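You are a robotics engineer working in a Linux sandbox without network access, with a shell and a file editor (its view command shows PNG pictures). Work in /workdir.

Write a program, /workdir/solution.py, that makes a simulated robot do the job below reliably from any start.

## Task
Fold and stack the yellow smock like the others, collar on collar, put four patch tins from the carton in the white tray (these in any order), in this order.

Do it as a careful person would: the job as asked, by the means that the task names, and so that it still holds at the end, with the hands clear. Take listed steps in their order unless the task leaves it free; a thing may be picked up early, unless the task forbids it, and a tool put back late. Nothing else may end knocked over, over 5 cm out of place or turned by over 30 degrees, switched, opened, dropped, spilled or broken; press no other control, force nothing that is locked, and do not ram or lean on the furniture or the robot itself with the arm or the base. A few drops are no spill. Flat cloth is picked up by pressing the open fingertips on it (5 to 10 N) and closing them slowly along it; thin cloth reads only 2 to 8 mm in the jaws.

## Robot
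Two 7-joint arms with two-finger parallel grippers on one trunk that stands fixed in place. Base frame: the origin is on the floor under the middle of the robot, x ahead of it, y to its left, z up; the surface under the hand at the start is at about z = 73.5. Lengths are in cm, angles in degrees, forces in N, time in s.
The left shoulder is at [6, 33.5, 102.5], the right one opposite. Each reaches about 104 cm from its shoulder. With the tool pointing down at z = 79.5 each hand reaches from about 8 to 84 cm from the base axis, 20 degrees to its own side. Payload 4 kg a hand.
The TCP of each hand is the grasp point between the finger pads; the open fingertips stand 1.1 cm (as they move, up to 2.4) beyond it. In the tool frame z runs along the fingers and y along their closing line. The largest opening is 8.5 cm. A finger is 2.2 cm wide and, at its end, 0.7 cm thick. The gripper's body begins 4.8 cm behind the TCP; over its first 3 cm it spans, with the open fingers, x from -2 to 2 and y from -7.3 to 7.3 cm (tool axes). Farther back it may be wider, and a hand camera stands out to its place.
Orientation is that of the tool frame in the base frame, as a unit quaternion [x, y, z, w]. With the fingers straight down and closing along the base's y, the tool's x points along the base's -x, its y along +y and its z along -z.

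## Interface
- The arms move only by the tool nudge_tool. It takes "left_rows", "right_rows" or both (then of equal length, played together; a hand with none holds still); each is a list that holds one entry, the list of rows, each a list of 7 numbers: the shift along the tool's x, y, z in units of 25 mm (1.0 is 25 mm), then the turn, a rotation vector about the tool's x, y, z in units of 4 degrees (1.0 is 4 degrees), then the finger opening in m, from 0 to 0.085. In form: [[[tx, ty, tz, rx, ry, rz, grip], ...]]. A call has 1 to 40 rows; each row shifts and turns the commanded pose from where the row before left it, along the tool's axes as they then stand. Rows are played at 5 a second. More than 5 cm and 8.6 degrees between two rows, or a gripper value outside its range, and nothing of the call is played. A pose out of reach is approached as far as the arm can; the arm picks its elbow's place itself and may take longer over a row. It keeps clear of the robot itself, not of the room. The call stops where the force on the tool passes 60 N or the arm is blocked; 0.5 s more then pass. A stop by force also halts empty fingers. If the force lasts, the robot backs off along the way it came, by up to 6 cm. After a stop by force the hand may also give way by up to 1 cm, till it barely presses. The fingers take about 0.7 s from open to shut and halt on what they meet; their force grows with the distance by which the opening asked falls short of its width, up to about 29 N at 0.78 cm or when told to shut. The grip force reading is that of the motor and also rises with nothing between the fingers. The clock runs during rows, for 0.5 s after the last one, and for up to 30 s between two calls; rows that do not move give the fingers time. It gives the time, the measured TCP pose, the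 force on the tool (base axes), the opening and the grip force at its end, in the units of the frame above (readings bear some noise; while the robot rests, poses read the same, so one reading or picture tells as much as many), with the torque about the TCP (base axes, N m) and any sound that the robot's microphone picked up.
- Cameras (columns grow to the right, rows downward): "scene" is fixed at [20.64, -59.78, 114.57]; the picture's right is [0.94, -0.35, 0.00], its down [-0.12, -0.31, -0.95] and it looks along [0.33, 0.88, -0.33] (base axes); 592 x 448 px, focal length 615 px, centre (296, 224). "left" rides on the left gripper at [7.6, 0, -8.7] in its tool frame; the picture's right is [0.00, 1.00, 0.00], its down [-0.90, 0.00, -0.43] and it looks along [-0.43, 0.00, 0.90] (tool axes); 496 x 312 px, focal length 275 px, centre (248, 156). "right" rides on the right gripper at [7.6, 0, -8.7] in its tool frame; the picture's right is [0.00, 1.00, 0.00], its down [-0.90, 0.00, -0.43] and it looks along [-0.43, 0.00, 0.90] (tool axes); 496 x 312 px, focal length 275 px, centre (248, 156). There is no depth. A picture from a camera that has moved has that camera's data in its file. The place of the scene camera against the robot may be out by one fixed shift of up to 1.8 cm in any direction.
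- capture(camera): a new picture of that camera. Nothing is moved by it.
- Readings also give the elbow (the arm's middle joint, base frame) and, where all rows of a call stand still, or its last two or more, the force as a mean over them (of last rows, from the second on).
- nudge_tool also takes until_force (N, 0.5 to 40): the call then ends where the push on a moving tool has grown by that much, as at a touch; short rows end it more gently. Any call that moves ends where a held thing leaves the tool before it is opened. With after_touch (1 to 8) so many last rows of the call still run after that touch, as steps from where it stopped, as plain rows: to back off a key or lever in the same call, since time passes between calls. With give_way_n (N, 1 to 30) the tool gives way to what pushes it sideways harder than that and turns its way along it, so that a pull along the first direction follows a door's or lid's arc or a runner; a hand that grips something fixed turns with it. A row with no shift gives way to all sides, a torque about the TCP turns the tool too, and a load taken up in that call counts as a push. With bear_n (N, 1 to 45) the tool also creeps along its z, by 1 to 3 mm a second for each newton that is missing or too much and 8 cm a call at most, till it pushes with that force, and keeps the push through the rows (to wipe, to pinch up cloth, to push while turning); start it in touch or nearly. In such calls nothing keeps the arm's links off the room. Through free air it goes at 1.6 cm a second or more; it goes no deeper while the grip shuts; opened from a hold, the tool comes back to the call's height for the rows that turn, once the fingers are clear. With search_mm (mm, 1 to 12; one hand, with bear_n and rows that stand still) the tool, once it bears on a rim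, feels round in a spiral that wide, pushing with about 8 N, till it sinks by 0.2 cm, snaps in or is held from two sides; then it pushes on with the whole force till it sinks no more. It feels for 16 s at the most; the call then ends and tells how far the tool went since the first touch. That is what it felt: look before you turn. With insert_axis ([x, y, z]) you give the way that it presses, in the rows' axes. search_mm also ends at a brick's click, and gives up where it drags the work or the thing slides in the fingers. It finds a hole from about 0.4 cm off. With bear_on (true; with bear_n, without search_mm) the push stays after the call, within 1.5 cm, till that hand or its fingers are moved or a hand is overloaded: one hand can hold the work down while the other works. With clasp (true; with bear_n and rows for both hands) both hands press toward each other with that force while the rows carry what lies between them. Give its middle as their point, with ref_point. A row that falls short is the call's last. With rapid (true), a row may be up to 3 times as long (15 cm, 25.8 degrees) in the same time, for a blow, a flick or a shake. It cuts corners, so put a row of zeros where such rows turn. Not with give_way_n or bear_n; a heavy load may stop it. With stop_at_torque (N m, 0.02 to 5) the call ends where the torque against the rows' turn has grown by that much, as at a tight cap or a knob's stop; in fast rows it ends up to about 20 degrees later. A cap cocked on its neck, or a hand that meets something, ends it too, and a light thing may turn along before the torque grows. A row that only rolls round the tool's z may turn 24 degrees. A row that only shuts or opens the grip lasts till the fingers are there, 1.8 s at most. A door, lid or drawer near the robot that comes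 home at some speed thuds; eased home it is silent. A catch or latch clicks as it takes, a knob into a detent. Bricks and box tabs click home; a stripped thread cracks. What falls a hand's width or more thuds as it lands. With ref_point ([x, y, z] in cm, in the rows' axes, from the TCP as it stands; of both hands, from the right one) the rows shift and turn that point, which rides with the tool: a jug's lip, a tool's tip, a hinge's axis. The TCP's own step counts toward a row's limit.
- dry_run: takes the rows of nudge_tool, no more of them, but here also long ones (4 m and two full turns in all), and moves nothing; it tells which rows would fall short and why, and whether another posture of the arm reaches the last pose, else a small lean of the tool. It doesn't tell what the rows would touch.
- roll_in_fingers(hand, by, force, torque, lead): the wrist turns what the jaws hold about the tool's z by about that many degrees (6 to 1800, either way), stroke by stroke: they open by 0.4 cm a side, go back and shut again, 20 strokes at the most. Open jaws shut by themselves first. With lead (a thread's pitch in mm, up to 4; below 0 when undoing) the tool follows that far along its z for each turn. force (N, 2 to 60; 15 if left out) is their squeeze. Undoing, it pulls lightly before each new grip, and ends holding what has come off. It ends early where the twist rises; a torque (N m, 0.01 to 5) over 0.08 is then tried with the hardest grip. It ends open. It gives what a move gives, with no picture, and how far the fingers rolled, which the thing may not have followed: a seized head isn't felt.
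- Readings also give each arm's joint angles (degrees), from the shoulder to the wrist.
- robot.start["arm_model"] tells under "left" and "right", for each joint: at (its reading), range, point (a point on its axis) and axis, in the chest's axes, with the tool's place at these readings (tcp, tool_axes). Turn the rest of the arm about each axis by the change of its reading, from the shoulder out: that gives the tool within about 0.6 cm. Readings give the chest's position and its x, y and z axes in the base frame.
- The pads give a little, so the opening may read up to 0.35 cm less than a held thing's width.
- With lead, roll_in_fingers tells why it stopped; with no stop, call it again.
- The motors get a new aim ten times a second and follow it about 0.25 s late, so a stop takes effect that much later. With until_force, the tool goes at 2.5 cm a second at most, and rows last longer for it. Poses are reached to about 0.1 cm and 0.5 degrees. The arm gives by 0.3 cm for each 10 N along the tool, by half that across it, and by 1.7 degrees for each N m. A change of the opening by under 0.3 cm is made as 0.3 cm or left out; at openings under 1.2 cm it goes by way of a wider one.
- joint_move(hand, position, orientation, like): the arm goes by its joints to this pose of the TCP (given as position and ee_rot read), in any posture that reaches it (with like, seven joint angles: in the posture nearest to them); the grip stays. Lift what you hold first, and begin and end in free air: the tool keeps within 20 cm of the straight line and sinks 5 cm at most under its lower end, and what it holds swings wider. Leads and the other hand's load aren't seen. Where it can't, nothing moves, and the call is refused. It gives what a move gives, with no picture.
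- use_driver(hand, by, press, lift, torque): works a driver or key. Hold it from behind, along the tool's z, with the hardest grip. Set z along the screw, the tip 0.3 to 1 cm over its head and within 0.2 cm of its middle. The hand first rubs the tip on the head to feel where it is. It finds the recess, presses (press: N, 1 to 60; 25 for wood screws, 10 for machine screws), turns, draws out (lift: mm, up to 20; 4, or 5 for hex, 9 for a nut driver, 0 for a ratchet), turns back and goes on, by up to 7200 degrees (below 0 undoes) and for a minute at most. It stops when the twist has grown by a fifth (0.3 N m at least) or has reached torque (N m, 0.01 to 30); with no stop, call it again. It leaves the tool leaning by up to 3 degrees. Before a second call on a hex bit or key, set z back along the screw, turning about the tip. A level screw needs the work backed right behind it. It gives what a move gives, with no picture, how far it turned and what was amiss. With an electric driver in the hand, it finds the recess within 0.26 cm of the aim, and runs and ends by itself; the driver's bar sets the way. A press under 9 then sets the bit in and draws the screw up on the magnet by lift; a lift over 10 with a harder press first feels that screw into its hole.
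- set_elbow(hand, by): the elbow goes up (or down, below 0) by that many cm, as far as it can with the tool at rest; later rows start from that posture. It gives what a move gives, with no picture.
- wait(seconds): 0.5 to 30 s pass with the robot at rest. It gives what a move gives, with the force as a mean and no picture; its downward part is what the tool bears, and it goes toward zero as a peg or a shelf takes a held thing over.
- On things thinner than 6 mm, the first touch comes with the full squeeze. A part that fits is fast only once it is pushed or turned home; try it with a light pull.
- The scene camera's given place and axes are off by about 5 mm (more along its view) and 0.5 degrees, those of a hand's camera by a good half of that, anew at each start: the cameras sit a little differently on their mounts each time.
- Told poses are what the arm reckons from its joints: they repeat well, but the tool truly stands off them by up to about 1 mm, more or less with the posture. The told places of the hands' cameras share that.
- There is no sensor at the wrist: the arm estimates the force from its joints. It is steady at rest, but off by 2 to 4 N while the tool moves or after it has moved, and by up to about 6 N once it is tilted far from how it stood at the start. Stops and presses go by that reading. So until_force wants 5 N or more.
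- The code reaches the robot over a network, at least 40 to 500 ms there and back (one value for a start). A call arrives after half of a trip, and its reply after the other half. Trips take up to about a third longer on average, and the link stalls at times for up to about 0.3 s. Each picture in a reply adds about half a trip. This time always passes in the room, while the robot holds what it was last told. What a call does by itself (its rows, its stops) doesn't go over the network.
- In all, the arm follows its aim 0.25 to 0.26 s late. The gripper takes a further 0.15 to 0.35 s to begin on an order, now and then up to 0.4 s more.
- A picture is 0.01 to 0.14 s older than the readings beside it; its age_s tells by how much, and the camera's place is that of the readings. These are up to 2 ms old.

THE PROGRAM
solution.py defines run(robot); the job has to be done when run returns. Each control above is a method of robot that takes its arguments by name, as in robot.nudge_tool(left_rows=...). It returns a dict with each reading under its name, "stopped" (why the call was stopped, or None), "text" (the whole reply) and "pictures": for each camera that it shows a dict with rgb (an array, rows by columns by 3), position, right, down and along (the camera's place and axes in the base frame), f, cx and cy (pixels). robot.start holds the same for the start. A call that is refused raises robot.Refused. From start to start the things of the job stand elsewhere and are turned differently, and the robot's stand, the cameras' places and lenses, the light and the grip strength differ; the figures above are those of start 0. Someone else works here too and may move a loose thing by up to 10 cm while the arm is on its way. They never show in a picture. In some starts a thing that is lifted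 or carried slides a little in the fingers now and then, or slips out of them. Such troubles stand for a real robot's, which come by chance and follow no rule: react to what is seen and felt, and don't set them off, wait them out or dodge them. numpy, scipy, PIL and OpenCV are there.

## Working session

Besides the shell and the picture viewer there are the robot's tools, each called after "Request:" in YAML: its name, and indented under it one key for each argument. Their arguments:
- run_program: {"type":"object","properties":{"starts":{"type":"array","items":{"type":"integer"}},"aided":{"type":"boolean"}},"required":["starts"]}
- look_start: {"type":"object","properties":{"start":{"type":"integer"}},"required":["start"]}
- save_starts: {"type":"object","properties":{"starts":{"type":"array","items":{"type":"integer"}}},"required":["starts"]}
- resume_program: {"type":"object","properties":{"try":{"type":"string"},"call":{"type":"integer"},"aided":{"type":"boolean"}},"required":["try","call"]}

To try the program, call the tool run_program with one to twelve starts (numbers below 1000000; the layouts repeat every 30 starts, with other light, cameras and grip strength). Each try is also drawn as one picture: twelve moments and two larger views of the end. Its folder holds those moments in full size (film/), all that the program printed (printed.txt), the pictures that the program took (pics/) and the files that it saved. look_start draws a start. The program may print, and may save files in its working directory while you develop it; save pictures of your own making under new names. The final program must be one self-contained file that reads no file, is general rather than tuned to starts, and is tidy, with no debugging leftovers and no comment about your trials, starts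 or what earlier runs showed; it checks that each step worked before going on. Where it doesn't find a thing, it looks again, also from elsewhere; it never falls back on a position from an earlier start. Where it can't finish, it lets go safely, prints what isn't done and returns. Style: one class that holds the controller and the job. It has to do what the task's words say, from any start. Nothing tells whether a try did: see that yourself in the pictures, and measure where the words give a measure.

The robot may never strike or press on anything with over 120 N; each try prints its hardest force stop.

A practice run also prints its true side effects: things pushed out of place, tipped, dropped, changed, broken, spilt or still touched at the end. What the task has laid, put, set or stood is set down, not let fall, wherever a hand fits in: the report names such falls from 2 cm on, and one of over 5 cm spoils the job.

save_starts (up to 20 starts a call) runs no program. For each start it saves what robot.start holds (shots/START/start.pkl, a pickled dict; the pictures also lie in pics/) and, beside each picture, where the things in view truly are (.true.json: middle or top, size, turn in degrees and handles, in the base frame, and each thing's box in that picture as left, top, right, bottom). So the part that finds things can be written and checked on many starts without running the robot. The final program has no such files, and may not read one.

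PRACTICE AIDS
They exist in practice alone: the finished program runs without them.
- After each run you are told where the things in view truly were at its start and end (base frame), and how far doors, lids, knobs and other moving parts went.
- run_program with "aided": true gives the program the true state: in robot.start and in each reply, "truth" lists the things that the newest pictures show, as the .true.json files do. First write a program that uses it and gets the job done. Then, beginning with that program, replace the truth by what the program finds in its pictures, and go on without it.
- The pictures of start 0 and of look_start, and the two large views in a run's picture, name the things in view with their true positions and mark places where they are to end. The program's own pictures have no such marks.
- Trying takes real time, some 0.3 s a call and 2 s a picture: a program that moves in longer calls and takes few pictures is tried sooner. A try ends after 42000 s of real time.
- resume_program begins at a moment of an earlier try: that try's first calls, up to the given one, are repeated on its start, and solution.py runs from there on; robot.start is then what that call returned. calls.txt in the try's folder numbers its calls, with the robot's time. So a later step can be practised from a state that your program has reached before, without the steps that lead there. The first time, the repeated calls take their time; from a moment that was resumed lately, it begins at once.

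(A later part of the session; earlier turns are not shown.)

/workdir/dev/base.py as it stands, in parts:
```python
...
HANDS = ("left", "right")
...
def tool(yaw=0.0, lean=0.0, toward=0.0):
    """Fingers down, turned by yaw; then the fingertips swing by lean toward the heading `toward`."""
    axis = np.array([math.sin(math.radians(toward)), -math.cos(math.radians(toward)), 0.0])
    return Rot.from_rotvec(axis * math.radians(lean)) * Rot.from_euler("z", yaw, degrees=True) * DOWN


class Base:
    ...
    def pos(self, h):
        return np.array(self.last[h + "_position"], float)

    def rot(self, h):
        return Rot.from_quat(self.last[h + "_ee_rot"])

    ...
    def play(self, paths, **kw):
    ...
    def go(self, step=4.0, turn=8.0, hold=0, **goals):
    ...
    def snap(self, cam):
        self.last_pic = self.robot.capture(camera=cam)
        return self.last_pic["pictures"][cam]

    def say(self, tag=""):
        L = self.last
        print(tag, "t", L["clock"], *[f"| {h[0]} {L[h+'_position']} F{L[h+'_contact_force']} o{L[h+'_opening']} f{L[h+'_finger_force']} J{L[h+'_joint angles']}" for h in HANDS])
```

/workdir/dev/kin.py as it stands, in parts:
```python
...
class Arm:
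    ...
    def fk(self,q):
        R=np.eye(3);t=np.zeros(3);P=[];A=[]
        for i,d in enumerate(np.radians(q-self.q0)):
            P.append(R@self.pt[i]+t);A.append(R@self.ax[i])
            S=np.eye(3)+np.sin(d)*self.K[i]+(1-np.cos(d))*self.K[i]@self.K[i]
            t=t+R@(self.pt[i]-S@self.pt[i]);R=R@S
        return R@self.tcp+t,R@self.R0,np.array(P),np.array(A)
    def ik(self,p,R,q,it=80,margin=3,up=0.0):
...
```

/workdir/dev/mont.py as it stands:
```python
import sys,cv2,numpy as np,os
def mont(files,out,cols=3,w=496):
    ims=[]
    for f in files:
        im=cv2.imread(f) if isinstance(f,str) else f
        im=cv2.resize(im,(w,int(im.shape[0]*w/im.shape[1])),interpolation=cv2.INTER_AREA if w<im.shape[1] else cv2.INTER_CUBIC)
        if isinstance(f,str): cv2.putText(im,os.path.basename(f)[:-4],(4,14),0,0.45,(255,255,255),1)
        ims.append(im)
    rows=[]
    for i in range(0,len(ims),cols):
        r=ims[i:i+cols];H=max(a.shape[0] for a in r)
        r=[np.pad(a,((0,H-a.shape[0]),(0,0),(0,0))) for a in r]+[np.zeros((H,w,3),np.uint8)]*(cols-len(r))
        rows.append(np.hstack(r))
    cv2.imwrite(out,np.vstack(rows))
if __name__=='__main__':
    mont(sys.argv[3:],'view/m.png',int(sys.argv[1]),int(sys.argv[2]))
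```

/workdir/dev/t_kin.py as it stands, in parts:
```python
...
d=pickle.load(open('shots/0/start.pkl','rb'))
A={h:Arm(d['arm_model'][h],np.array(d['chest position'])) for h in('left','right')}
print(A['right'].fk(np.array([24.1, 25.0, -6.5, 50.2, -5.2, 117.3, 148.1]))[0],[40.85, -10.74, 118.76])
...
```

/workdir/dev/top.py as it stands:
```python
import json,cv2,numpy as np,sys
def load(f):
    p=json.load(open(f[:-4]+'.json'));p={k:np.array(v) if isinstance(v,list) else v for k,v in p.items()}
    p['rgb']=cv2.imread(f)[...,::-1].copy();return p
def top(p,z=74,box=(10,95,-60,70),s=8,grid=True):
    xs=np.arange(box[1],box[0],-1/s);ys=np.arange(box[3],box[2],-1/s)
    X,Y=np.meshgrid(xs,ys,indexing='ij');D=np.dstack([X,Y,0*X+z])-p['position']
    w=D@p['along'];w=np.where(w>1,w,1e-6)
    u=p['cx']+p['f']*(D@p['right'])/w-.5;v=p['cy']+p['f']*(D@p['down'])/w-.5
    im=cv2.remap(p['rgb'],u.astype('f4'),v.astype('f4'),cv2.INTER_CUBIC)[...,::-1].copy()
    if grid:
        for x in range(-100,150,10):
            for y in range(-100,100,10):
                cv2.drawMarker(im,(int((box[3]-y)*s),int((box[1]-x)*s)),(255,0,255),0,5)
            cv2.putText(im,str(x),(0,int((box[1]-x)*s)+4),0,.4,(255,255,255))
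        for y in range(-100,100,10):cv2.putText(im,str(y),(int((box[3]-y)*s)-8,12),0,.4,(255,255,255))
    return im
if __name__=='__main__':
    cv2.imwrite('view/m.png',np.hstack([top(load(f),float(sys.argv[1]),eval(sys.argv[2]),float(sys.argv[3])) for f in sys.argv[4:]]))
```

View /workdir/view/m.png

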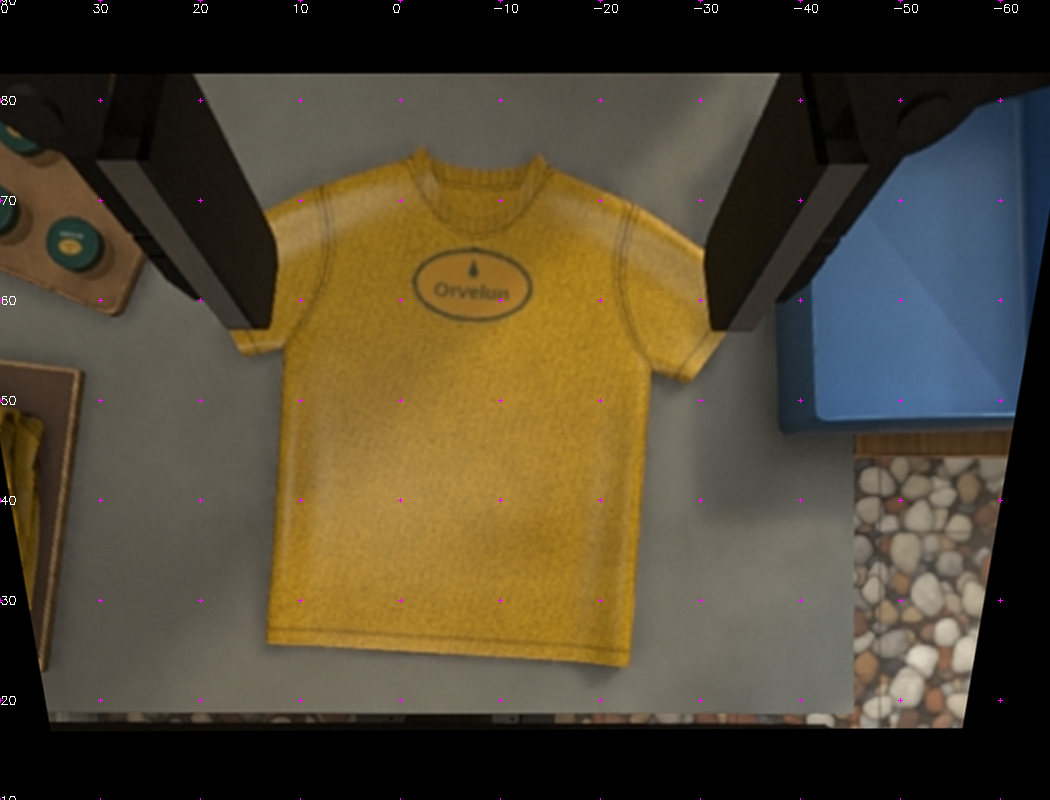

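```bash
cd /workdir
cat > dev/ext.py <<'E'

class Ext(Base):
    def __init__(self, robot):
        super().__init__(robot)
        s = robot.start
        m = s.get("arm_model") or ARM_MODEL
        self.arm = {h: Arm(m[h], np.array([0.02, 0.01, 102.48])) for h in HANDS}

    def jmove(self, h, p, r):
        sg = 1 if h == "left" else -1
        az = np.degrees(np.arctan2(p[1] - sg * 33.5, p[0] - 6))
        best = None
        for j7 in (0, -120, 120):
            q, e = self.arm[h].ik(np.array(p, float), r, [-sg * az, 30, 0, 80, 0, 70, j7])
            c = e * 100 + abs(q[6]) + 2*abs(q[2])
            if best is None or c < best[0]:
                best = c, q, e
        print("jmove", h, np.round(best[1]), best[2])
        self.last = self.robot.joint_move(hand=h, position=[float(v) for v in p], orientation=[float(v) for v in r.as_quat()], like=[float(v) for v in best[1]])

    def touch(self, h, depth=4, f=6):
        p = self.pos(h)
        self.go(step=0.5, until_force=f, **{h: (p - [0, 0, depth],)})

    def shut(self, hs, n=10, f=7, to=0.0):
        paths = {h: [(self.pos(h), self.rot(h), max(to, self.grip[h] * (1 - (i + 1) / n))) for i in range(n + 2)] for h in hs}
        self.play(paths, **({"bear_n": f} if f else {}))
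E
python3 - <<'E'
import pickle
d=pickle.load(open('/workdir/shots/0/start.pkl','rb'))
open('/workdir/dev/am.py','w').write('ARM_MODEL = '+repr(d['arm_model'])+'\n')
E
cat > dev/e2.py <<'E'
import time
def run(robot):
    b = Ext(robot)
    t=time.time()
    b.jmove("right",[42,-29,95],tool(180)); b.say()
    b.jmove("left",[40,2,92],tool(90,25,-90)); b.say()
    b.go(right=([42,-29.5,78],tool(180),5)); b.say()
    b.touch("right"); b.say("touch"); print(b.last["text"])
    b.snap("right")
    b.shut(["right"]); b.say("shut"); print(b.last["text"])
    b.snap("right"); b.snap("left")
    b.go(step=1.5,right=([42,-26,86],)); b.say("lift")
    b.snap("left"); b.snap("scene")
    b.go(step=1.5,right=([42,-29.5,77],)); b.say("down")
    b.go(hold=3,right=(None,None,4)); 
    b.go(right=([45,-14,82],tool(180),5)); b.snap("scene")
    b.go(right=([45,-14,78],tool(180),5)); b.touch("right"); b.say("touch")
    b.shut(["right"]); b.say("shut")
    b.snap("right")
    b.go(step=1.5,right=([45,-14,90],),left=([40,14,92],)); b.say("lift")
    b.snap("left"); b.snap("scene")
    b.go(step=1.5,right=([45,-14,77],)); b.say("down")
    b.go(hold=3,right=(None,None,4)); 
    b.go(right=([45,-14,100],tool(180),5)); b.snap("scene"); b.snap("left")
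    print(time.time()-t)
E
cat dev/base.py dev/kin.py dev/am.py dev/ext.py dev/e2.py > solution.py
```

```text
(no output)
```

Request:
run_program:
  starts: [1]
  aided: true

```text
start 1: the program ran to its end; ended at 57 s after 27 calls; force stops 0; side effects: none; picture: runs/005_start1/film.png
truly, at the start (base frame, cm): yellow rain smock middle [51.0, -12.0, 73.9], its own corners (two of the hem, then the upper outer ends) [[24.5, 5.3, 74.2], [25.6, -30.4, 74.7], [64.3, -38.7, 74.5], [62.4, 15.6, 74.5]], the middle of its top edge [73.4, -11.2, 73.7], 100% lying open; patch tin middle [68.9, 29.4, 75.2], turned -149.0 degrees; white tray top [74.0, 47.4, 73.9], turned -89.0 degrees; patch tin middle [71.9, 17.6, 75.2], turned -80.0 degrees; patch tin middle [64.6, 21.7, 75.2], turned -126.0 degrees; patch tin middle [76.2, 25.3, 75.2], turned -103.0 degrees; folded rain smock middle [35.8, 30.1, 79.6], turned -89.0 degrees; folded rain smock middle [36.0, 31.0, 77.5], turned -89.0 degrees; folded rain smock middle [35.6, 30.0, 75.6], turned -90.0 degrees; brown work board middle [36.0, 30.1, 74.0], turned -90.0 degrees; carton middle [70.4, 23.5, 74.2], turned -119.0 degrees; order tray middle [74.0, 47.4, 75.0], turned -89.0 degrees
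truly, at the end (base frame, cm): yellow rain smock middle [50.3, -14.3, 74.2], its own corners (two of the hem, then the upper outer ends) [[25.9, -8.9, 74.1], [26.2, -24.8, 74.4], [62.2, -39.8, 74.7], [57.6, 11.5, 74.8]], the middle of its top edge [72.5, -12.9, 73.7], 88% lying open; patch tin middle [68.9, 29.4, 75.2], turned -149.0 degrees; white tray top [74.0, 47.4, 73.9], turned -89.0 degrees; patch tin middle [71.9, 17.6, 75.2], turned -80.0 degrees; patch tin middle [64.6, 21.7, 75.2], turned -126.0 degrees; patch tin middle [76.2, 25.3, 75.2], turned -103.0 degrees; folded rain smock middle [35.8, 30.1, 79.6], turned -89.0 degrees; folded rain smock middle [36.0, 31.0, 77.5], turned -89.0 degrees; folded rain smock middle [35.6, 30.0, 75.6], turned -90.0 degrees; brown work board middle [36.0, 30.1, 74.0], turned -90.0 degrees; carton middle [70.4, 23.5, 74.2], turned -119.0 degrees
 91.99] F[-2.1, 1.4, 0.6] o8.53 f0.0 J[29.2, 21.6, 2.1, 111.6, -36.4, 40.8, 89.6] | r [42.2, -29.44, 76.15] F[-1.2, -1.3, 7.0] o0.72 f14.9 J[5.4, 36.2, 0.4, 122.8, -1.3, 20.4, -4.1]
clock: 25.6
left_position: [40.0, 2.03, 91.99]
left_ee_rot: [-0.69, 0.691, -0.153, -0.153]
left_contact_force: [-2.1, 1.4, 0.6]
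left_mean force: [-2.04, 1.42, 0.58]
left_torque: [-0.2, -0.21, 0.03]
left_opening: 8.53
left_finger_force: 0.0
left_joint angles: [29.2, 21.6, 2.1, 111.6, -36.4, 40.8, 89.6]
left_elbow: [19.81, 25.91, 141.6]
right_position: [42.2, -29.44, 76.15]
right_ee_rot: [1.0, -0.002, 0.005, -0.003]
right_contact_force: [-1.2, -1.3, 7.0]
right_mean force: [-1.2, -0.83, 7.29]
right_torque: [0.26, -0.1, 0.1]
right_opening: 0.72
right_finger_force: 14.9
right_joint angles: [5.4, 36.2, 0.4, 122.8, -1.3, 20.4, -4.1]
right_elbow: [30.81, -31.19, 136.4]
right joints allow a turn about the tool's z of: [240.0, -250.0]
chest position: [0.0, 0.01, 102.48]
chest axes: [[1.0, 0.0, 0.0001], [0.0, 1.0, -0.0001], [-0.0001, 0.0001, 1.0]]
lift t 28.0 | l [40.01, 2.02, 91.98] F[-2.1, 1.4, 0.7] o8.53 f0.1 J[29.2, 21.7, 2.1, 111.6, -36.4, 40.8, 89.6] | r [41.87, -25.93, 85.69] F[-0.7, -1.3, -0.3] o0.25 f39.1 J[11.7, 23.3, 1.3, 117.9, -1.2, 38.5, -9.8]
down t 30.5 | l [40.01, 2.03, 91.99] F[-2.0, 1.4, 0.6] o8.53 f0.0 J[29.2, 21.6, 2.1, 111.6, -36.4, 40.7, 89.6] | r [42.01, -29.55, 76.97] F[1.0, 0.5, 1.6] o0.25 f39.1 J[5.3, 34.9, 0.3, 122.9, -1.4, 21.9, -3.8]
stopped: stopped in row 6 (right hand): the force on the tool changed by as much as was asked; the commanded pose now lies on the row's line, as far along as the tool got
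touch t 37.1 | l [40.01, 2.02, 91.99] F[-1.6, 1.5, 0.6] o8.53 f0.2 J[29.1, 21.7, 2.1, 111.6, -36.4, 40.8, 89.6] | r [45.06, -13.95, 75.82] F[0.5, -1.6, 3.4] o5.05 f0.4 J[27.7, 41.4, 2.7, 108.7, -3.6, 30.2, -22.4]
shut t 46.9 | l [40.0, 2.03, 91.99] F[-1.7, 1.5, 0.5] o8.53 f0.0 J[29.1, 21.7, 2.1, 111.6, -36.4, 40.8, 89.6] | r [45.18, -13.97, 76.13] F[1.2, -0.3, 8.2] o0.88 f16.9 J[27.7, 40.9, 2.8, 109.0, -3.7, 29.9, -22.6]
lift t 49.8 | l [40.03, 14.11, 92.04] F[-2.3, -1.6, 0.7] o8.53 f0.1 J[12.4, 17.4, 3.6, 118.5, -36.9, 46.4, 107.5] | r [44.97, -14.02, 89.7] F[1.1, 0.4, -1.2] o0.85 f15.7 J[28.5, 26.2, 3.8, 102.3, -2.2, 51.4, -23.9]
down t 52.7 | l [40.02, 14.05, 92.0] F[-2.9, -1.5, 0.7] o8.53 f0.1 J[12.5, 17.4, 3.6, 118.4, -36.8, 46.4, 107.4] | r [44.91, -13.97, 76.94] F[-0.1, -1.4, 1.3] o0.85 f15.4 J[27.7, 39.8, 2.7, 109.0, -3.5, 31.2, -22.9]
980.4236469268799
```

```bash
cd /workdir; cat runs/005_start1/calls.txt | tr '\n' ';'; grep -E "^(touch|shut|lift|down|jmove)" runs/005_start1/printed.txt | cut -c1-12,110-260;  python3 dev/mont.py 3 496 $(ls runs/005_start1/pics/*.png | tail -n +4)
```

```text
1 7.9 s joint_move;2 12.1 s joint_move;3 13.8 s nudge_tool;4 15.7 s nudge_tool;5 15.8 s capture;6 25.6 s nudge_tool;7 25.7 s capture;8 25.9 s capture;9 28.0 s nudge_tool;10 28.2 s capture;11 28.4 s capture;12 30.5 s nudge_tool;13 32.4 s nudge_tool;14 34.1 s nudge_tool;15 34.3 s capture;16 35.2 s nudge_tool;17 37.1 s nudge_tool;18 46.9 s nudge_tool;19 47.1 s capture;20 49.8 s nudge_tool;21 49.9 s capture;22 50.1 s capture;23 52.7 s nudge_tool;24 54.7 s nudge_tool;25 56.7 s nudge_tool;26 56.9 s capture;27 57.1 s capture;jmove right 
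jmove left [
touch t 15.76] | r [42.12, -29.4, 75.82] F[-2.1, -1.9, 2.1] o5.05 f0.1 J[5.9, 36.8, 0.6, 122.6, -1.1, 20.6, -4.3]
shut t 25.6  | r [42.2, -29.44, 76.15] F[-1.2, -1.3, 7.0] o0.72 f14.9 J[5.4, 36.2, 0.4, 122.8, -1.3, 20.4, -4.1]
lift t 28.0 ] | r [41.87, -25.93, 85.69] F[-0.7, -1.3, -0.3] o0.25 f39.1 J[11.7, 23.3, 1.3, 117.9, -1.2, 38.5, -9.8]
down t 30.5 ] | r [42.01, -29.55, 76.97] F[1.0, 0.5, 1.6] o0.25 f39.1 J[5.3, 34.9, 0.3, 122.9, -1.4, 21.9, -3.8]
touch t 37.16] | r [45.06, -13.95, 75.82] F[0.5, -1.6, 3.4] o5.05 f0.4 J[27.7, 41.4, 2.7, 108.7, -3.6, 30.2, -22.4]
shut t 46.9  | r [45.18, -13.97, 76.13] F[1.2, -0.3, 8.2] o0.88 f16.9 J[27.7, 40.9, 2.8, 109.0, -3.7, 29.9, -22.6]
lift t 49.8 7.5] | r [44.97, -14.02, 89.7] F[1.1, 0.4, -1.2] o0.85 f15.7 J[28.5, 26.2, 3.8, 102.3, -2.2, 51.4, -23.9]
down t 52.7 .4] | r [44.91, -13.97, 76.94] F[-0.1, -1.4, 1.3] o0.85 f15.4 J[27.7, 39.8, 2.7, 109.0, -3.5, 31.2, -22.9]
```

View /workdir/view/m.png

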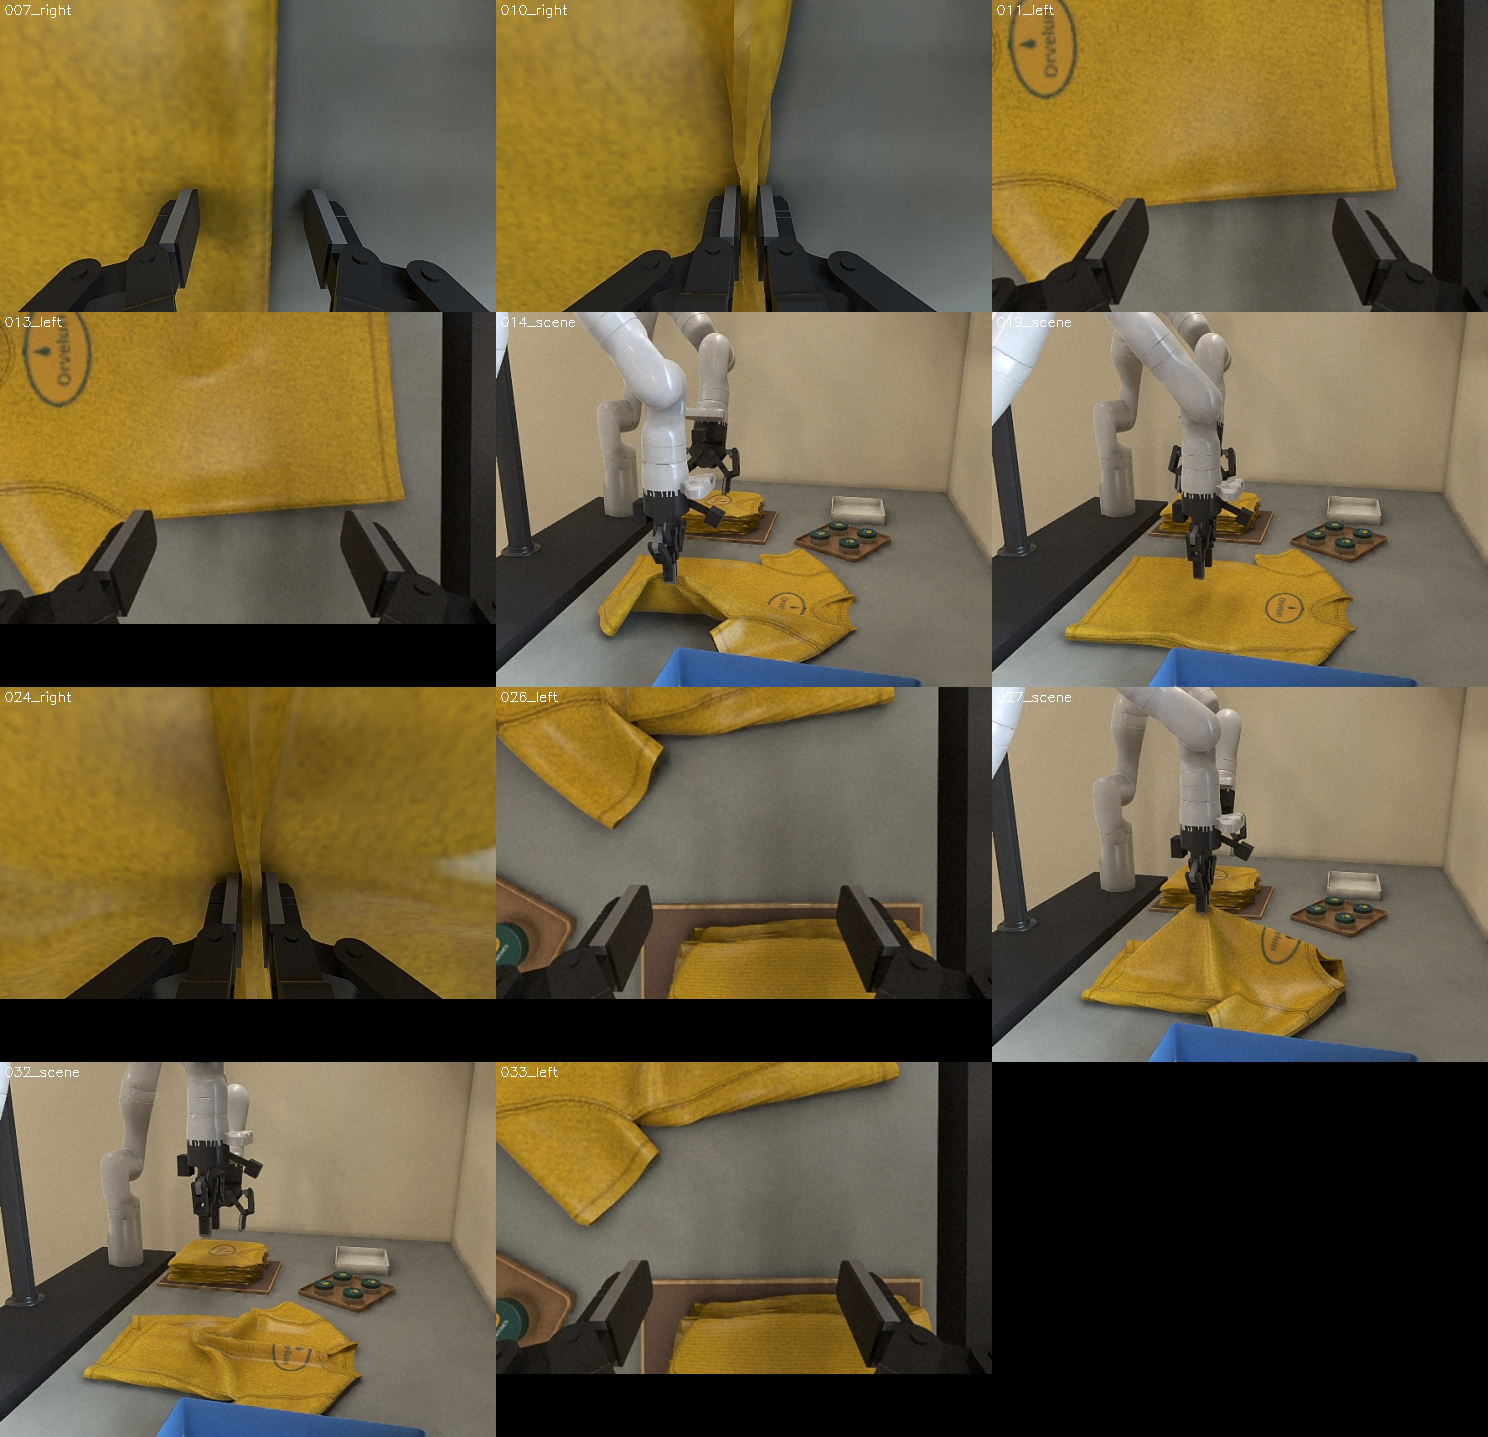

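```bash
cd /workdir
which gcc cc g++ clang tcc rustc; python3 -c "import numba" ; ls $(python3 -c "import site;print(site.getsitepackages()[0])")
cat > dev/t_clear.py <<'E'
import sys;sys.path.insert(0,'dev')
from kin import *;from base import tool
from am import ARM_MODEL
A={h:Arm(ARM_MODEL[h],np.array([0,0,102.48])) for h in('left','right')}
def solve(h,p,r):
    sg=1 if h=='left' else -1
    az=np.degrees(np.arctan2(p[1]-sg*33.5,p[0]-6));best=None
    for j7 in(0,-120,120):
        q,e=A[h].ik(np.array(p,float),r,[-sg*az,30,0,80,0,70,j7]);c=e*100+abs(q[6])+2*abs(q[2])
        if best is None or c<best[0]:best=c,q,e
    return best[1:]
def pts(h,q):
    x,R,P,_=A[h].fk(q);ch=[P[0],P[1],P[2],P[3],P[4],P[5],x-R[:,2]*8]
    o=[a+(b-a)*t for a,b in zip(ch,ch[1:]) for t in np.linspace(0,1,6)]
    return np.array(o)
def chk(pl,rl,pr,rr):
    ql,el=solve('left',pl,rl);qr,er=solve('right',pr,rr)
    a,b=pts('left',ql),pts('right',qr);D=np.linalg.norm(a[:,None]-b[None],axis=2)
    i,j=np.unravel_index(D.argmin(),D.shape)
    return f'e {el:.1f} {er:.1f} d {D.min():.1f} links {i//6},{j//6} L{ql.round()} R{qr.round()}'
if __name__=='__main__':
  for y in(-33,-23,-13,0,10,20):
    print('y',y)
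    print(' Lnear',chk([27,y,76],tool(180),[70,y,76],tool(180,15,0)))
    print(' Rnear',chk([70,y,76],tool(180,25,0),[27,y,76],tool(180,20 if y<-8 else 0,180)))
  for y in(20,30,45):
    print('pile',y)
    for ln in(0,20,35):
        print(' ',ln,chk([26,y+10,83],tool(90,ln,-90),[26,y-10,83],tool(-90,ln,90)))
        print(' b',ln,chk([26,y+10,83],tool(90,ln,-135),[26,y-10,83],tool(-90,ln,90)))
E
python3 dev/t_clear.py
```

```text
OpenGL
PIL
__pycache__
absl
absl_py-2.2.2.dist-info
etils
etils-1.12.0.dist-info
fsspec
fsspec-2024.12.0.dist-info
glfw
glfw-2.10.0.dist-info
importlib_resources
importlib_resources-6.4.4.dist-info
mujoco
mujoco-3.10.0.dist-info
mujoco.libs
numpy
numpy-2.3.5.dist-info
numpy.libs
pillow-12.3.0.dist-info
pillow.libs
pyopengl-3.1.10.dist-info
scipy
scipy-1.16.1.dist-info
scipy.libs
typing_extensions-4.15.0.dist-info
typing_extensions.py
zipp
zipp-3.21.0.dist-info
y -33
 Lnear e 0.0 0.0 d 9.0 links 4,1 L[ 70.  70.  -9.  39.   9.  72. -76.] R[-0. 53.  0. 82. -0. 31.  0.]
 Rnear e 6.4 0.0 d 16.4 links 4,4 L[ 72.  91.  93.  46. -88.  57. -24.] R[  3.  37.   4. 132.  -5.  31.   5.]
y -23
 Lnear e 0.0 0.0 d 11.8 links 4,1 L[ 77.  56.  16.  72. -16.  54. -59.] R[12. 54.  4. 80. -1. 32. -9.]
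 Rnear e 1.0 0.0 d 13.3 links 3,4 L[ 54.  88.  86.  14. -69.  70. -43.] R[ 18.  38.   1. 129. -12.  33.  -6.]
y -13
 Lnear e 0.0 0.0 d 15.9 links 4,2 L[ 74.  47.  13.  94. -15.  40. -53.] R[ 23.  56.   7.  73.  -2.  37. -19.]
 Rnear e 0.0 0.0 d 14.7 links 3,4 L[ 39.  71.  -8.  42.  31.  51. -57.] R[ 34.  40.   2. 121. -19.  38. -15.]
y 0
 Lnear e 0.0 0.0 d 19.7 links 4,2 L[ 64.  38.   9. 117. -14.  25. -44.] R[ 35.  63.  11.  56.  -3.  48. -29.]
 Rnear e 0.0 0.0 d 17.6 links 2,4 L[ 41.  60.  16.  70.   0.  30. -35.] R[ 64.  38.   9. 117. -14.  25. -44.]
y 10
 Lnear e 0.0 0.0 d 20.9 links 4,3 L[ 55.  34.  10. 132. -21.  15. -26.] R[ 41.  73.  13.  33.  -4.  62. -37.]
 Rnear e 0.0 0.0 d 16.1 links 2,4 L[ 31.  55.  13.  82.   0.  21. -26.] R[ 72.  45.  13. 100. -15.  37. -51.]
y 20
 Lnear e 14.1 1.8 d 1.4 links 4,4 L[ -0.  90. -89.  80.  68. 108. -83.] R[ 55.  88.  95.  24. -87.  77. -31.]
 Rnear e 0.0 0.0 d 13.1 links 1,4 L[ 19.  52.   8.  90.   0.  14. -16.] R[ 76.  53.  15.  79. -16.  49. -57.]
pile 20
  0 e 19.2 0.0 d 28.5 links 5,5 L[-24.  77. -89.  80.  54. 111.  30.] R[61. 37. -5. 98.  5. 45. 21.]
 b 0 e 19.2 0.0 d 28.5 links 5,5 L[-24.  77. -89.  80.  54. 111.  30.] R[61. 37. -5. 98.  5. 45. 21.]
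  20 e 12.3 0.0 d 24.4 links 2,5 L[  20.   70.   89.  105.  -52.  114. -172.] R[ 46.  32. -17. 117.  -5.  15.  36.]
 b 20 e 0.0 0.0 d 24.7 links 5,5 L[-59.  70. -94. 134.  54.  70.  21.] R[ 46.  32. -17. 117.  -5.  15.  36.]
  35 e 9.4 0.0 d 32.2 links 1,5 L[  11.   69.   75.  109.  -55.  111. -172.] R[ 26.  38. -35. 129.   7.  -9.  33.]
 b 35 e 0.0 0.0 d 28.0 links 5,5 L[-14.  33.   4. 127. -22.  55. 126.] R[ 26.  38. -35. 129.   7.  -9.  33.]
pile 30
  0 e 17.7 0.0 d 23.9 links 0,5 L[-52.  77. -89.  80.  55. 110.  58.] R[67. 47. -4. 77.  4. 56. 18.]
 b 0 e 17.7 0.0 d 23.9 links 0,5 L[-52.  77. -89.  80.  55. 110.  58.] R[67. 47. -4. 77.  4. 56. 18.]
  20 e 10.9 0.0 d 21.6 links 1,5 L[   0.   75.   86.   93.  -55.  114. -172.] R[ 57.  39. -12. 100.  -3.  24.  27.]
 b 20 e 0.0 0.0 d 24.7 links 5,5 L[-28.  25.   0. 130.  -8.  44. 125.] R[ 57.  39. -12. 100.  -3.  24.  27.]
  35 e 0.0 0.0 d 26.6 links 0,5 L[-85.  43. -47. 129.   5.  44. 125.] R[ 44.  40. -23. 113.  61.  -4. -30.]
 b 35 e 0.0 0.0 d 26.6 links 0,5 L[-31.  36.   0. 119.  -9.  60. 128.] R[ 44.  40. -23. 113.  61.  -4. -30.]
pile 45
  0 e 0.0 0.0 d 17.8 links 1,4 L[-51.  21.  -4. 131.   3.  28. 135.] R[73. 70. -2. 25.  2. 85. 16.]
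 b 0 e 0.0 0.0 d 17.8 links 1,4 L[-51.  21.  -4. 131.   3.  28. 135.] R[73. 70. -2. 25.  2. 85. 16.]
  20 e 0.0 0.0 d 20.0 links 0,5 L[-65.  31.  -8. 117.  -9.  49. 153.] R[67. 53. -7. 67. -1. 41. 20.]
 b 20 e 0.0 0.0 d 20.0 links 0,5 L[-50.  33.  -4. 113.   3.  54. 134.] R[67. 53. -7. 67. -1. 41. 20.]
  35 e 0.0 0.0 d 20.2 links 0,5 L[-70.  41.  -9. 106. -11.  65. 159.] R[ 59.  50. -17.  85.  -4.  13.  28.]
 b 35 e 0.0 0.0 d 20.2 links 0,5 L[-49.  43.  -4. 100.   3.  72. 134.] R[ 59.  50. -17.  85.  -4.  13.  28.]which: no gcc in (/usr/local/sbin:/usr/local/bin:/usr/sbin:/usr/bin:/sbin:/bin)
which: no cc in (/usr/local/sbin:/usr/local/bin:/usr/sbin:/usr/bin:/sbin:/bin)
which: no g++ in (/usr/local/sbin:/usr/local/bin:/usr/sbin:/usr/bin:/sbin:/bin)
which: no clang in (/usr/local/sbin:/usr/local/bin:/usr/sbin:/usr/bin:/sbin:/bin)
which: no tcc in (/usr/local/sbin:/usr/local/bin:/usr/sbin:/usr/bin:/sbin:/bin)
which: no rustc in (/usr/local/sbin:/usr/local/bin:/usr/sbin:/usr/bin:/sbin:/bin)
Traceback (most recent call last):
  File "<string>", line 1, in <module>
    import numba
ModuleNotFoundError: No module named 'numba'
```

```bash
cd /workdir; cat >> dev/ext.py <<'E'

    def play(self, paths, **kw):
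        t, c = time.time(), self.last["clock"]
        super().play(paths, **kw)
        L = self.last
        print(f"[{L['clock']:.1f} +{L['clock']-c:.1f}s real {time.time()-t:.0f}]", *[f"{h[0]}{np.round(L[h+'_position'],1).tolist()} F{L[h+'_contact_force']} o{L[h+'_opening']}" for h in paths], *[l for l in L["text"].split("\n") if "reach" in l or "short" in l])
        return L

    def track(self, ways, step=4.0, turn=8.0, hold=0, **kw):
        cur = {h: (self.pos(h), self.rot(h), self.grip[h]) for h in ways}
        paths = {h: [] for h in ways}
        for k in range(len(next(iter(ways.values())))):
            nxt, n = {}, 1
            for h, w in ways.items():
                g = list(w[k]) + [None] * (3 - len(w[k]))
                nxt[h] = tuple(c if v is None else v for c, v in zip(cur[h], g))
                n = max(n, math.ceil(np.linalg.norm(nxt[h][0] - cur[h][0]) / step - 1e-6), math.ceil(np.degrees((nxt[h][1] * cur[h][1].inv()).magnitude()) / turn))
            for h in ways:
                (p0, r0, _), (p, r, w) = cur[h], nxt[h]
                v = (r * r0.inv()).as_rotvec()
                paths[h] += [(p0 + (np.array(p) - p0) * t, Rot.from_rotvec(v * t) * r0, w) for t in np.arange(1, n + 1) / n]
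                cur[h] = paths[h][-1]
        for h in ways:
            paths[h] += [paths[h][-1]] * hold
        return self.play(paths, **kw)

    def pinch(self, spots, w=4.0, mode=4, surf=73.72):
        """spots: hand -> (xy, rot)"""
        self.track({h: [(tip_pose(xy, surf + 4, r, w), r, w), (tip_pose(xy, surf + 1.2, r, w),), (tip_pose(xy, surf + 0.1, r, w),)] for h, (xy, r) in spots.items()})
        if mode > 0:
            self.shut(list(spots), n=mode, f=7)
        else:
            n = -mode
            ws = [w] + list(np.linspace(w, 0, n + 1)[1:]) + [0, 0]
            self.play({h: [(tip_pose(xy, surf - 0.05, r, max(a, 0.5)) + [0.02 * (i % 2), 0, 0], r, a) for i, a in enumerate(ws)] for h, (xy, r) in spots.items()})

    def shut(self, hs, n=10, f=7, to=0.0):
        paths = {h: [(self.pos(h), self.rot(h), max(to, self.grip[h] * (1 - (i + 1) / n))) for i in range(n)] for h in hs}
        self.play(paths, **({"bear_n": f} if f else {}))


import time
def ext(w):
    return 2.4 - (5.69 - math.sqrt(32.66 - (w / 2 - 0.55) ** 2))

def tip_pose(xy, z, r, w=0.5):
    """TCP that puts the middle of the fingertips over xy and their lowest corner at z."""
    M = r.as_matrix()
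    low = abs(M[2, 0]) * 1.1 + abs(M[2, 1]) * (w / 2 + 0.7)
    return np.array([xy[0], xy[1], z + low]) - M[:, 2] * ext(w)

def smock_frame(truth):
    t = [t for t in (truth["things"] if isinstance(truth, dict) else truth) if t["name"] == "yellow rain smock"][0]
    c = np.array(t["own_corners"])[:, :2]
    o = (c[0] + c[1]) / 2
    u = np.array(t["neck"][:2]) - o
    u /= np.linalg.norm(u)
    return o, u, np.array([-u[1], u[0]])
E
cat > dev/e3.py <<'E'
def look(b, y, x=42):
    b.track({"right": [(b.pos("right") + [0, -2, 10],), ([x + 14, y - 2, 112], tool(180, 5, 0), 8.5)],
             "left": [(b.pos("left") + [0, 2, 10],), ([40, y + 36, 105], tool(180))]})
    b.snap("right"); b.snap("scene")

def under(b, o, u, v, sg, mode, lean, drag, R0):
    yaw = math.degrees(math.atan2(u[1], u[0]))
    out = sg * v
    xy = {"left": o + u * 2.5 + out * 11.7, "right": o + u * 43.5 + out * 11.7}
    R = {"left": tool(180 + yaw), "right": tool(180 + yaw, 15, yaw)}
    if R0:
        for h in ("right", "left"):
            b.jmove(h, tip_pose(xy[h], 88, R[h]), R[h])
    else:
        b.track({h: [(tip_pose(xy[h], 88, R[h]), R[h], 4)] for h in HANDS})
    b.pinch({h: (xy[h], R[h]) for h in HANDS}, mode=mode)
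    L = Rot.from_rotvec(np.r_[u, 0] * math.radians(-sg * lean))
    P = lambda h, s, z, r: (tip_pose(xy[h] + out * s, 73.6 + z, r), r)
    b.track({h: [P(h, -1, 3, R[h]), P(h, -14, 17, R[h])] for h in HANDS}, step=3)
    b.snap("scene")
    b.track({h: [P(h, -8, 7, L * R[h]), P(h, -3, 2.5, L * R[h]), P(h, drag, 0.8, L * R[h])] for h in HANDS}, step=2.5)
    b.snap("scene")
    b.track({h: [(None, None, 3), (b.pos(h) + np.r_[out * 2, 4],)] for h in HANDS})

def flip(b, o, u, v):
    yaw = math.degrees(math.atan2(u[1], u[0]))
    xy = {"left": o + u * 44.8 + v * 12.5, "right": o + u * 44.8 - v * 12.5}
    R = {"left": tool(90 + yaw, 12, -90), "right": tool(-90 + yaw)}
    for h in HANDS:
        b.jmove(h, tip_pose(xy[h], 88, R[h]), R[h])
    b.pinch({h: (xy[h], R[h]) for h in HANDS}, mode=2)
    y = {h: xy[h][1] for h in HANDS}
    Z = {"left": 90, "right": -90}
    b.track({h: [([68, y[h], 84],), ([52, y[h], 112], tool(Z[h], 20, 0)), ([68, y[h], 124], tool(Z[h], 55, 0))] for h in HANDS})
    b.snap("scene")
    b.track({h: [([58, y[h], 108], tool(Z[h], 40, 0)), ([36, y[h], 84], tool(Z[h])), ([29, y[h], 77.5], tool(Z[h], 12, 180))] for h in HANDS})
    b.snap("scene")
    b.track({h: [(None, None, 3), (b.pos(h) + [-1, 0, 5],)] for h in HANDS})

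def run(robot):
    b = Ext(robot)
    print("begin", time.time())
    o, u, v = smock_frame(robot.start["truth"])
    k = round(robot.start["left_position"][1], 1)
    if abs(k - 30.4) < .2:
        under(b, o, u, v, 1, 2, 0, 4, True)
    elif abs(k - 34.8) < .2:
        under(b, o, u, v, 1, -6, 30, 2, True)
    else:
        flip(b, o, u, v)
    look(b, o[1])
    print("end", time.time())
E
cat dev/base.py dev/kin.py dev/am.py dev/ext.py dev/e3.py > solution.py; grep -E "^--- (1|2|25|26) " dev/summ.txt
```

```text
--- 1 L [45.05, 30.43, 103.17] [0.0, 1.0, 0.0, 0.001] R [45.74, -4.66, 99.08] [0.001, 1.0, 0.0, 0.001] cam [  70.07 -102.32  123.33]
--- 2 L [41.83, 34.76, 107.47] [-0.001, 1.0, 0.0, 0.001] R [37.65, -0.53, 103.34] [-0.001, 1.0, 0.0, 0.001] cam [ 74.33 -57.2  122.97]
--- 25 L [53.54, 41.81, 100.65] [0.0, 1.0, 0.0, 0.0] R [45.41, -7.08, 107.54] [0.0, 1.0, 0.0, 0.0] cam [ 57.78 -67.08 122.38]
--- 26 L [56.29, 41.18, 98.04] [0.0, 1.0, 0.0, 0.0] R [53.42, -10.0, 102.13] [0.0, 1.0, 0.0, 0.0] cam [ 72.73 -62.58 128.22]
```

Request:
run_program:
  starts: [1,2,25]
  aided: true

```text
start 1: the program ran to its end; ended at 36 s after 12 calls; force stops 0; side effects: none; picture: runs/006_start1/film.png
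truly, at the start (base frame, cm): yellow rain smock middle [51.0, -12.0, 73.9], its own corners (two of the hem, then the upper outer ends) [[24.5, 5.3, 74.2], [25.6, -30.4, 74.7], [64.3, -38.7, 74.5], [62.4, 15.6, 74.5]], the middle of its top edge [73.4, -11.2, 73.7], 100% lying open; patch tin middle [68.9, 29.4, 75.2], turned -149.0 degrees; white tray top [74.0, 47.4, 73.9], turned -89.0 degrees; patch tin middle [71.9, 17.6, 75.2], turned -80.0 degrees; patch tin middle [64.6, 21.7, 75.2], turned -126.0 degrees; patch tin middle [76.2, 25.3, 75.2], turned -103.0 degrees; folded rain smock middle [35.8, 30.1, 79.6], turned -89.0 degrees; folded rain smock middle [36.0, 31.0, 77.5], turned -89.0 degrees; folded rain smock middle [35.6, 30.0, 75.6], turned -90.0 degrees; brown work board middle [36.0, 30.1, 74.0], turned -90.0 degrees; carton middle [70.4, 23.5, 74.2], turned -119.0 degrees; order tray middle [74.0, 47.4, 75.0], turned -89.0 degrees
truly, at the end (base frame, cm): yellow rain smock middle [51.0, -8.8, 74.2], its own corners (two of the hem, then the upper outer ends) [[24.8, -0.4, 73.7], [25.9, -25.2, 74.8], [64.4, -33.0, 74.6], [59.4, 0.4, 73.6]], the middle of its top edge [73.2, -5.6, 73.7], 82% lying open; patch tin middle [68.9, 29.4, 75.2], turned -149.0 degrees; white tray top [74.0, 47.4, 73.9], turned -89.0 degrees; patch tin middle [71.9, 17.6, 75.2], turned -80.0 degrees; patch tin middle [64.6, 21.7, 75.2], turned -126.0 degrees; patch tin middle [76.2, 25.3, 75.2], turned -103.0 degrees; folded rain smock middle [35.8, 30.1, 79.6], turned -89.0 degrees; folded rain smock middle [36.0, 31.0, 77.5], turned -89.0 degrees; folded rain smock middle [35.6, 30.0, 75.6], turned -90.0 degrees; brown work board middle [36.0, 30.1, 74.0], turned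 -90.0 degrees; carton middle [70.4, 23.5, 74.2], turned -119.0 degrees
begin 1798667594.7775323
jmove right [ 36.  51.  10.  55.  -1.  61. -28.] 0
jmove left [ 68.  22.  13. 108.  -7.  50. -53.] 0
[21.6 +1.6s real 22] l[27.2, -0.8, 76.1] F[-0.9, -0.9, 3.1] o4.0 r[67.6, 0.4, 76.2] F[-0.4, 0.0, 0.9] o4.0
[24.6 +3.0s real 123] l[27.3, -0.9, 76.2] F[1.6, -0.8, 7.5] o0.75 r[67.9, 0.5, 76.3] F[-2.5, -0.1, 7.1] o0.33
[27.2 +2.6s real 79] l[27.6, -14.8, 92.7] F[-0.3, 0.1, 0.0] o0.75 r[68.0, -13.7, 92.8] F[0.2, -0.6, 0.5] o0.28
[30.3 +3.1s real 80] l[27.1, 3.3, 76.8] F[-1.8, -0.4, 2.1] o0.75 r[67.4, 4.3, 77.0] F[-0.9, -1.7, 1.3] o0.33
[32.3 +2.0s real 46] l[27.1, 5.3, 80.8] F[-0.2, -1.0, -2.1] o2.95 r[67.4, 6.3, 81.1] F[0.6, -1.3, 0.2] o3.0
[35.9 +3.6s real 9] r[56.1, -14.7, 111.8] F[-0.2, 0.5, -0.9] o8.53 l[40.0, 23.3, 105.0] F[-1.9, 0.9, 0.0] o2.95
end 1798668027.9163177

start 2: the program ran to its end; ended at 56 s after 12 calls; force stops 0; side effects: none; picture: runs/006_start2/film.png
truly, at the start (base frame, cm): yellow rain smock middle [51.0, -2.0, 73.9], its own corners (two of the hem, then the upper outer ends) [[25.2, 16.3, 74.2], [24.9, -19.4, 74.7], [63.1, -29.3, 74.5], [63.5, 25.1, 74.5]], the middle of its top edge [73.4, -2.2, 73.7], 100% lying open; patch tin middle [74.3, 26.4, 75.2], turned -49.0 degrees; white tray top [64.3, 60.4, 73.9], turned -102.0 degrees; patch tin middle [79.9, 32.7, 75.2], turned -3.0 degrees; patch tin middle [73.3, 38.5, 75.2], turned -26.0 degrees; patch tin middle [67.7, 32.3, 75.2], turned -72.0 degrees; folded rain smock middle [36.2, 37.7, 79.6], turned -86.0 degrees; folded rain smock middle [36.2, 39.0, 77.5], turned -86.0 degrees; folded rain smock middle [36.0, 37.7, 75.6], turned -87.0 degrees; brown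 work board middle [36.4, 37.8, 74.0], turned -86.0 degrees
truly, at the end (base frame, cm): yellow rain smock middle [51.2, -5.5, 74.5], its own corners (two of the hem, then the upper outer ends) [[25.8, 6.3, 73.7], [25.2, -17.3, 73.9], [63.0, -28.6, 74.4], [60.8, 9.8, 73.6]], the middle of its top edge [74.2, -1.9, 73.7], 71% lying open; patch tin middle [74.3, 26.4, 75.2], turned -49.0 degrees; white tray top [64.3, 60.4, 73.9], turned -102.0 degrees; patch tin middle [79.9, 32.7, 75.2], turned -3.0 degrees; patch tin middle [73.3, 38.5, 75.2], turned -26.0 degrees; patch tin middle [67.7, 32.3, 75.2], turned -72.0 degrees; folded rain smock middle [36.2, 37.7, 79.6], turned -86.0 degrees; folded rain smock middle [36.2, 39.0, 77.5], turned -86.0 degrees; folded rain smock middle [36.0, 37.7, 75.6], turned -87.0 degrees; brown work board middle [36.4, 37.8, 74.0], turned -86.0 degrees
begin 1798667594.2356594
jmove right [ 41.  63.  13.  30.  -2.  76. -37.] 0
jmove left [ 54.  13.  10. 122.  -3.  45. -42.] 0
[20.6 +1.6s real 19] l[27.7, 10.2, 76.1] F[1.3, -0.3, 1.9] o4.08 r[68.1, 9.5, 76.2] F[0.4, 0.3, -0.5] o4.04
[38.8 +18.2s real 498] l[27.8, 10.0, 76.1] F[1.2, -1.1, 4.0] o0.76 r[68.1, 9.6, 76.4] F[-1.5, -0.5, -1.2] o0.44
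[42.0 +3.2s real 59] l[27.6, -3.9, 92.9] F[2.1, 1.0, 0.7] o0.76 r[68.0, -4.4, 93.2] F[-1.3, 1.1, -2.2] o0.24
[48.0 +6.0s real 110] l[27.6, 3.3, 83.2] F[0.9, -1.4, 0.2] o0.76 r[67.8, 2.2, 83.9] F[-0.3, 0.2, -3.0] o0.24 right hand out of reach, approached as far as the arm can: row 5 (row 5: joint 4 at its end (1 is at the shoulder); short by 0.8 cm and 2.0 degrees)
[50.6 +2.6s real 34] l[27.5, 4.3, 85.1] F[0.6, -1.3, -0.6] o2.96 r[67.7, 2.5, 84.8] F[1.0, 0.4, -1.6] o3.04 right hand out of reach, approached as far as the arm can: row 2 (row 2: joint 4 at its end (1 is at the shoulder); short by 1.2 cm and 0.0 degrees)
[55.2 +4.6s real 10] r[55.8, -3.4, 112.0] F[0.3, -0.9, -0.5] o8.53 l[40.1, 34.4, 105.1] F[-0.5, -0.7, 0.0] o2.96
end 1798668399.6203642

start 25: the program ran to its end; ended at 38 s after 12 calls; force stops 0; side effects: none; picture: runs/006_start25/film.png
truly, at the start (base frame, cm): yellow rain smock middle [51.0, -12.0, 73.9], its own corners (two of the hem, then the upper outer ends) [[25.2, 6.3, 74.2], [24.9, -29.4, 74.7], [63.1, -39.3, 74.5], [63.5, 15.1, 74.5]], the middle of its top edge [73.4, -12.2, 73.7], 100% lying open; patch tin middle [71.3, 29.6, 75.2], turned -138.0 degrees; white tray top [64.5, 50.3, 73.9], turned -100.0 degrees; patch tin middle [79.3, 27.0, 75.2], turned -92.0 degrees; patch tin middle [76.7, 18.6, 75.2], turned -69.0 degrees; patch tin middle [68.7, 21.2, 75.2], turned -115.0 degrees; order tray middle [64.5, 50.3, 75.0], turned -100.0 degrees; folded rain smock middle [37.0, 25.8, 79.6], turned -83.0 degrees; folded rain smock middle [36.8, 27.0, 77.5], turned -83.0 degrees; folded rain smock middle [36.7, 25.8, 75.6], turned -84.0 degrees; brown work board middle [37.2, 25.9, 74.0], turned -83.0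 degrees; carton middle [74.0, 24.1, 74.2], turned -108.0 degrees
truly, at the end (base frame, cm): yellow rain smock middle [45.5, -12.0, 74.3], its own corners (two of the hem, then the upper outer ends) [[60.0, 4.2, 73.7], [65.9, -29.8, 73.7], [36.4, -30.8, 73.6], [35.3, 13.8, 75.8]], the middle of its top edge [24.7, -12.2, 74.6], 87% lying open; patch tin middle [71.3, 29.6, 75.2], turned -138.0 degrees; white tray top [64.5, 50.3, 73.9], turned -100.0 degrees; patch tin middle [79.3, 27.0, 75.2], turned -92.0 degrees; patch tin middle [76.7, 18.6, 75.2], turned -69.0 degrees; patch tin middle [68.7, 21.2, 75.2], turned -115.0 degrees; folded rain smock middle [37.0, 25.8, 79.6], turned -83.0 degrees; folded rain smock middle [36.8, 27.0, 77.5], turned -83.0 degrees; folded rain smock middle [36.7, 25.8, 75.6], turned -84.0 degrees; brown work board middle [37.2, 25.9, 74.0], turned -83.0 degrees
begin 1798667594.652479
jmove left [ 24.  63.   9.  28. -20.  85.  72.] 0
jmove right [11. 53. 10. 50. -8. 78. 86.] 0
[17.5 +1.6s real 16] l[70.0, 0.8, 76.2] F[0.8, 0.0, -0.1] o4.0 r[69.8, -24.7, 76.1] F[0.5, 2.3, -1.9] o4.0
[24.4 +6.9s real 275] l[70.3, 0.5, 76.3] F[1.4, 0.2, 7.0] o0.32 r[69.9, -24.5, 76.1] F[-1.1, 1.6, 7.7] o0.72
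[28.4 +4.0s real 100] l[68.3, 0.3, 123.3] F[-1.1, 1.4, -1.0] o0.23 r[68.2, -24.7, 123.4] F[0.8, 0.2, -0.6] o0.64
[32.4 +4.0s real 74] l[29.3, 0.1, 77.3] F[0.8, -1.0, 0.6] o0.23 r[29.5, -24.5, 77.0] F[1.3, 1.6, -1.3] o0.41
[34.3 +1.9s real 36] l[28.3, 0.1, 82.4] F[-0.8, 0.3, -0.6] o3.04 r[28.5, -24.5, 82.1] F[0.3, 1.1, -1.5] o2.99
[37.9 +3.6s real 17] r[56.2, -13.4, 111.8] F[0.2, 1.4, -1.3] o8.53 l[40.1, 24.5, 104.9] F[-0.2, 0.3, -0.8] o3.04
end 1798668170.2482603
```

```bash
cd /workdir; python3 dev/mont.py 4 440 $(for s in 1 2 25; do ls runs/006_start$s/pics/*.png | tail -n +4; done)
```

```text
(no output)
```

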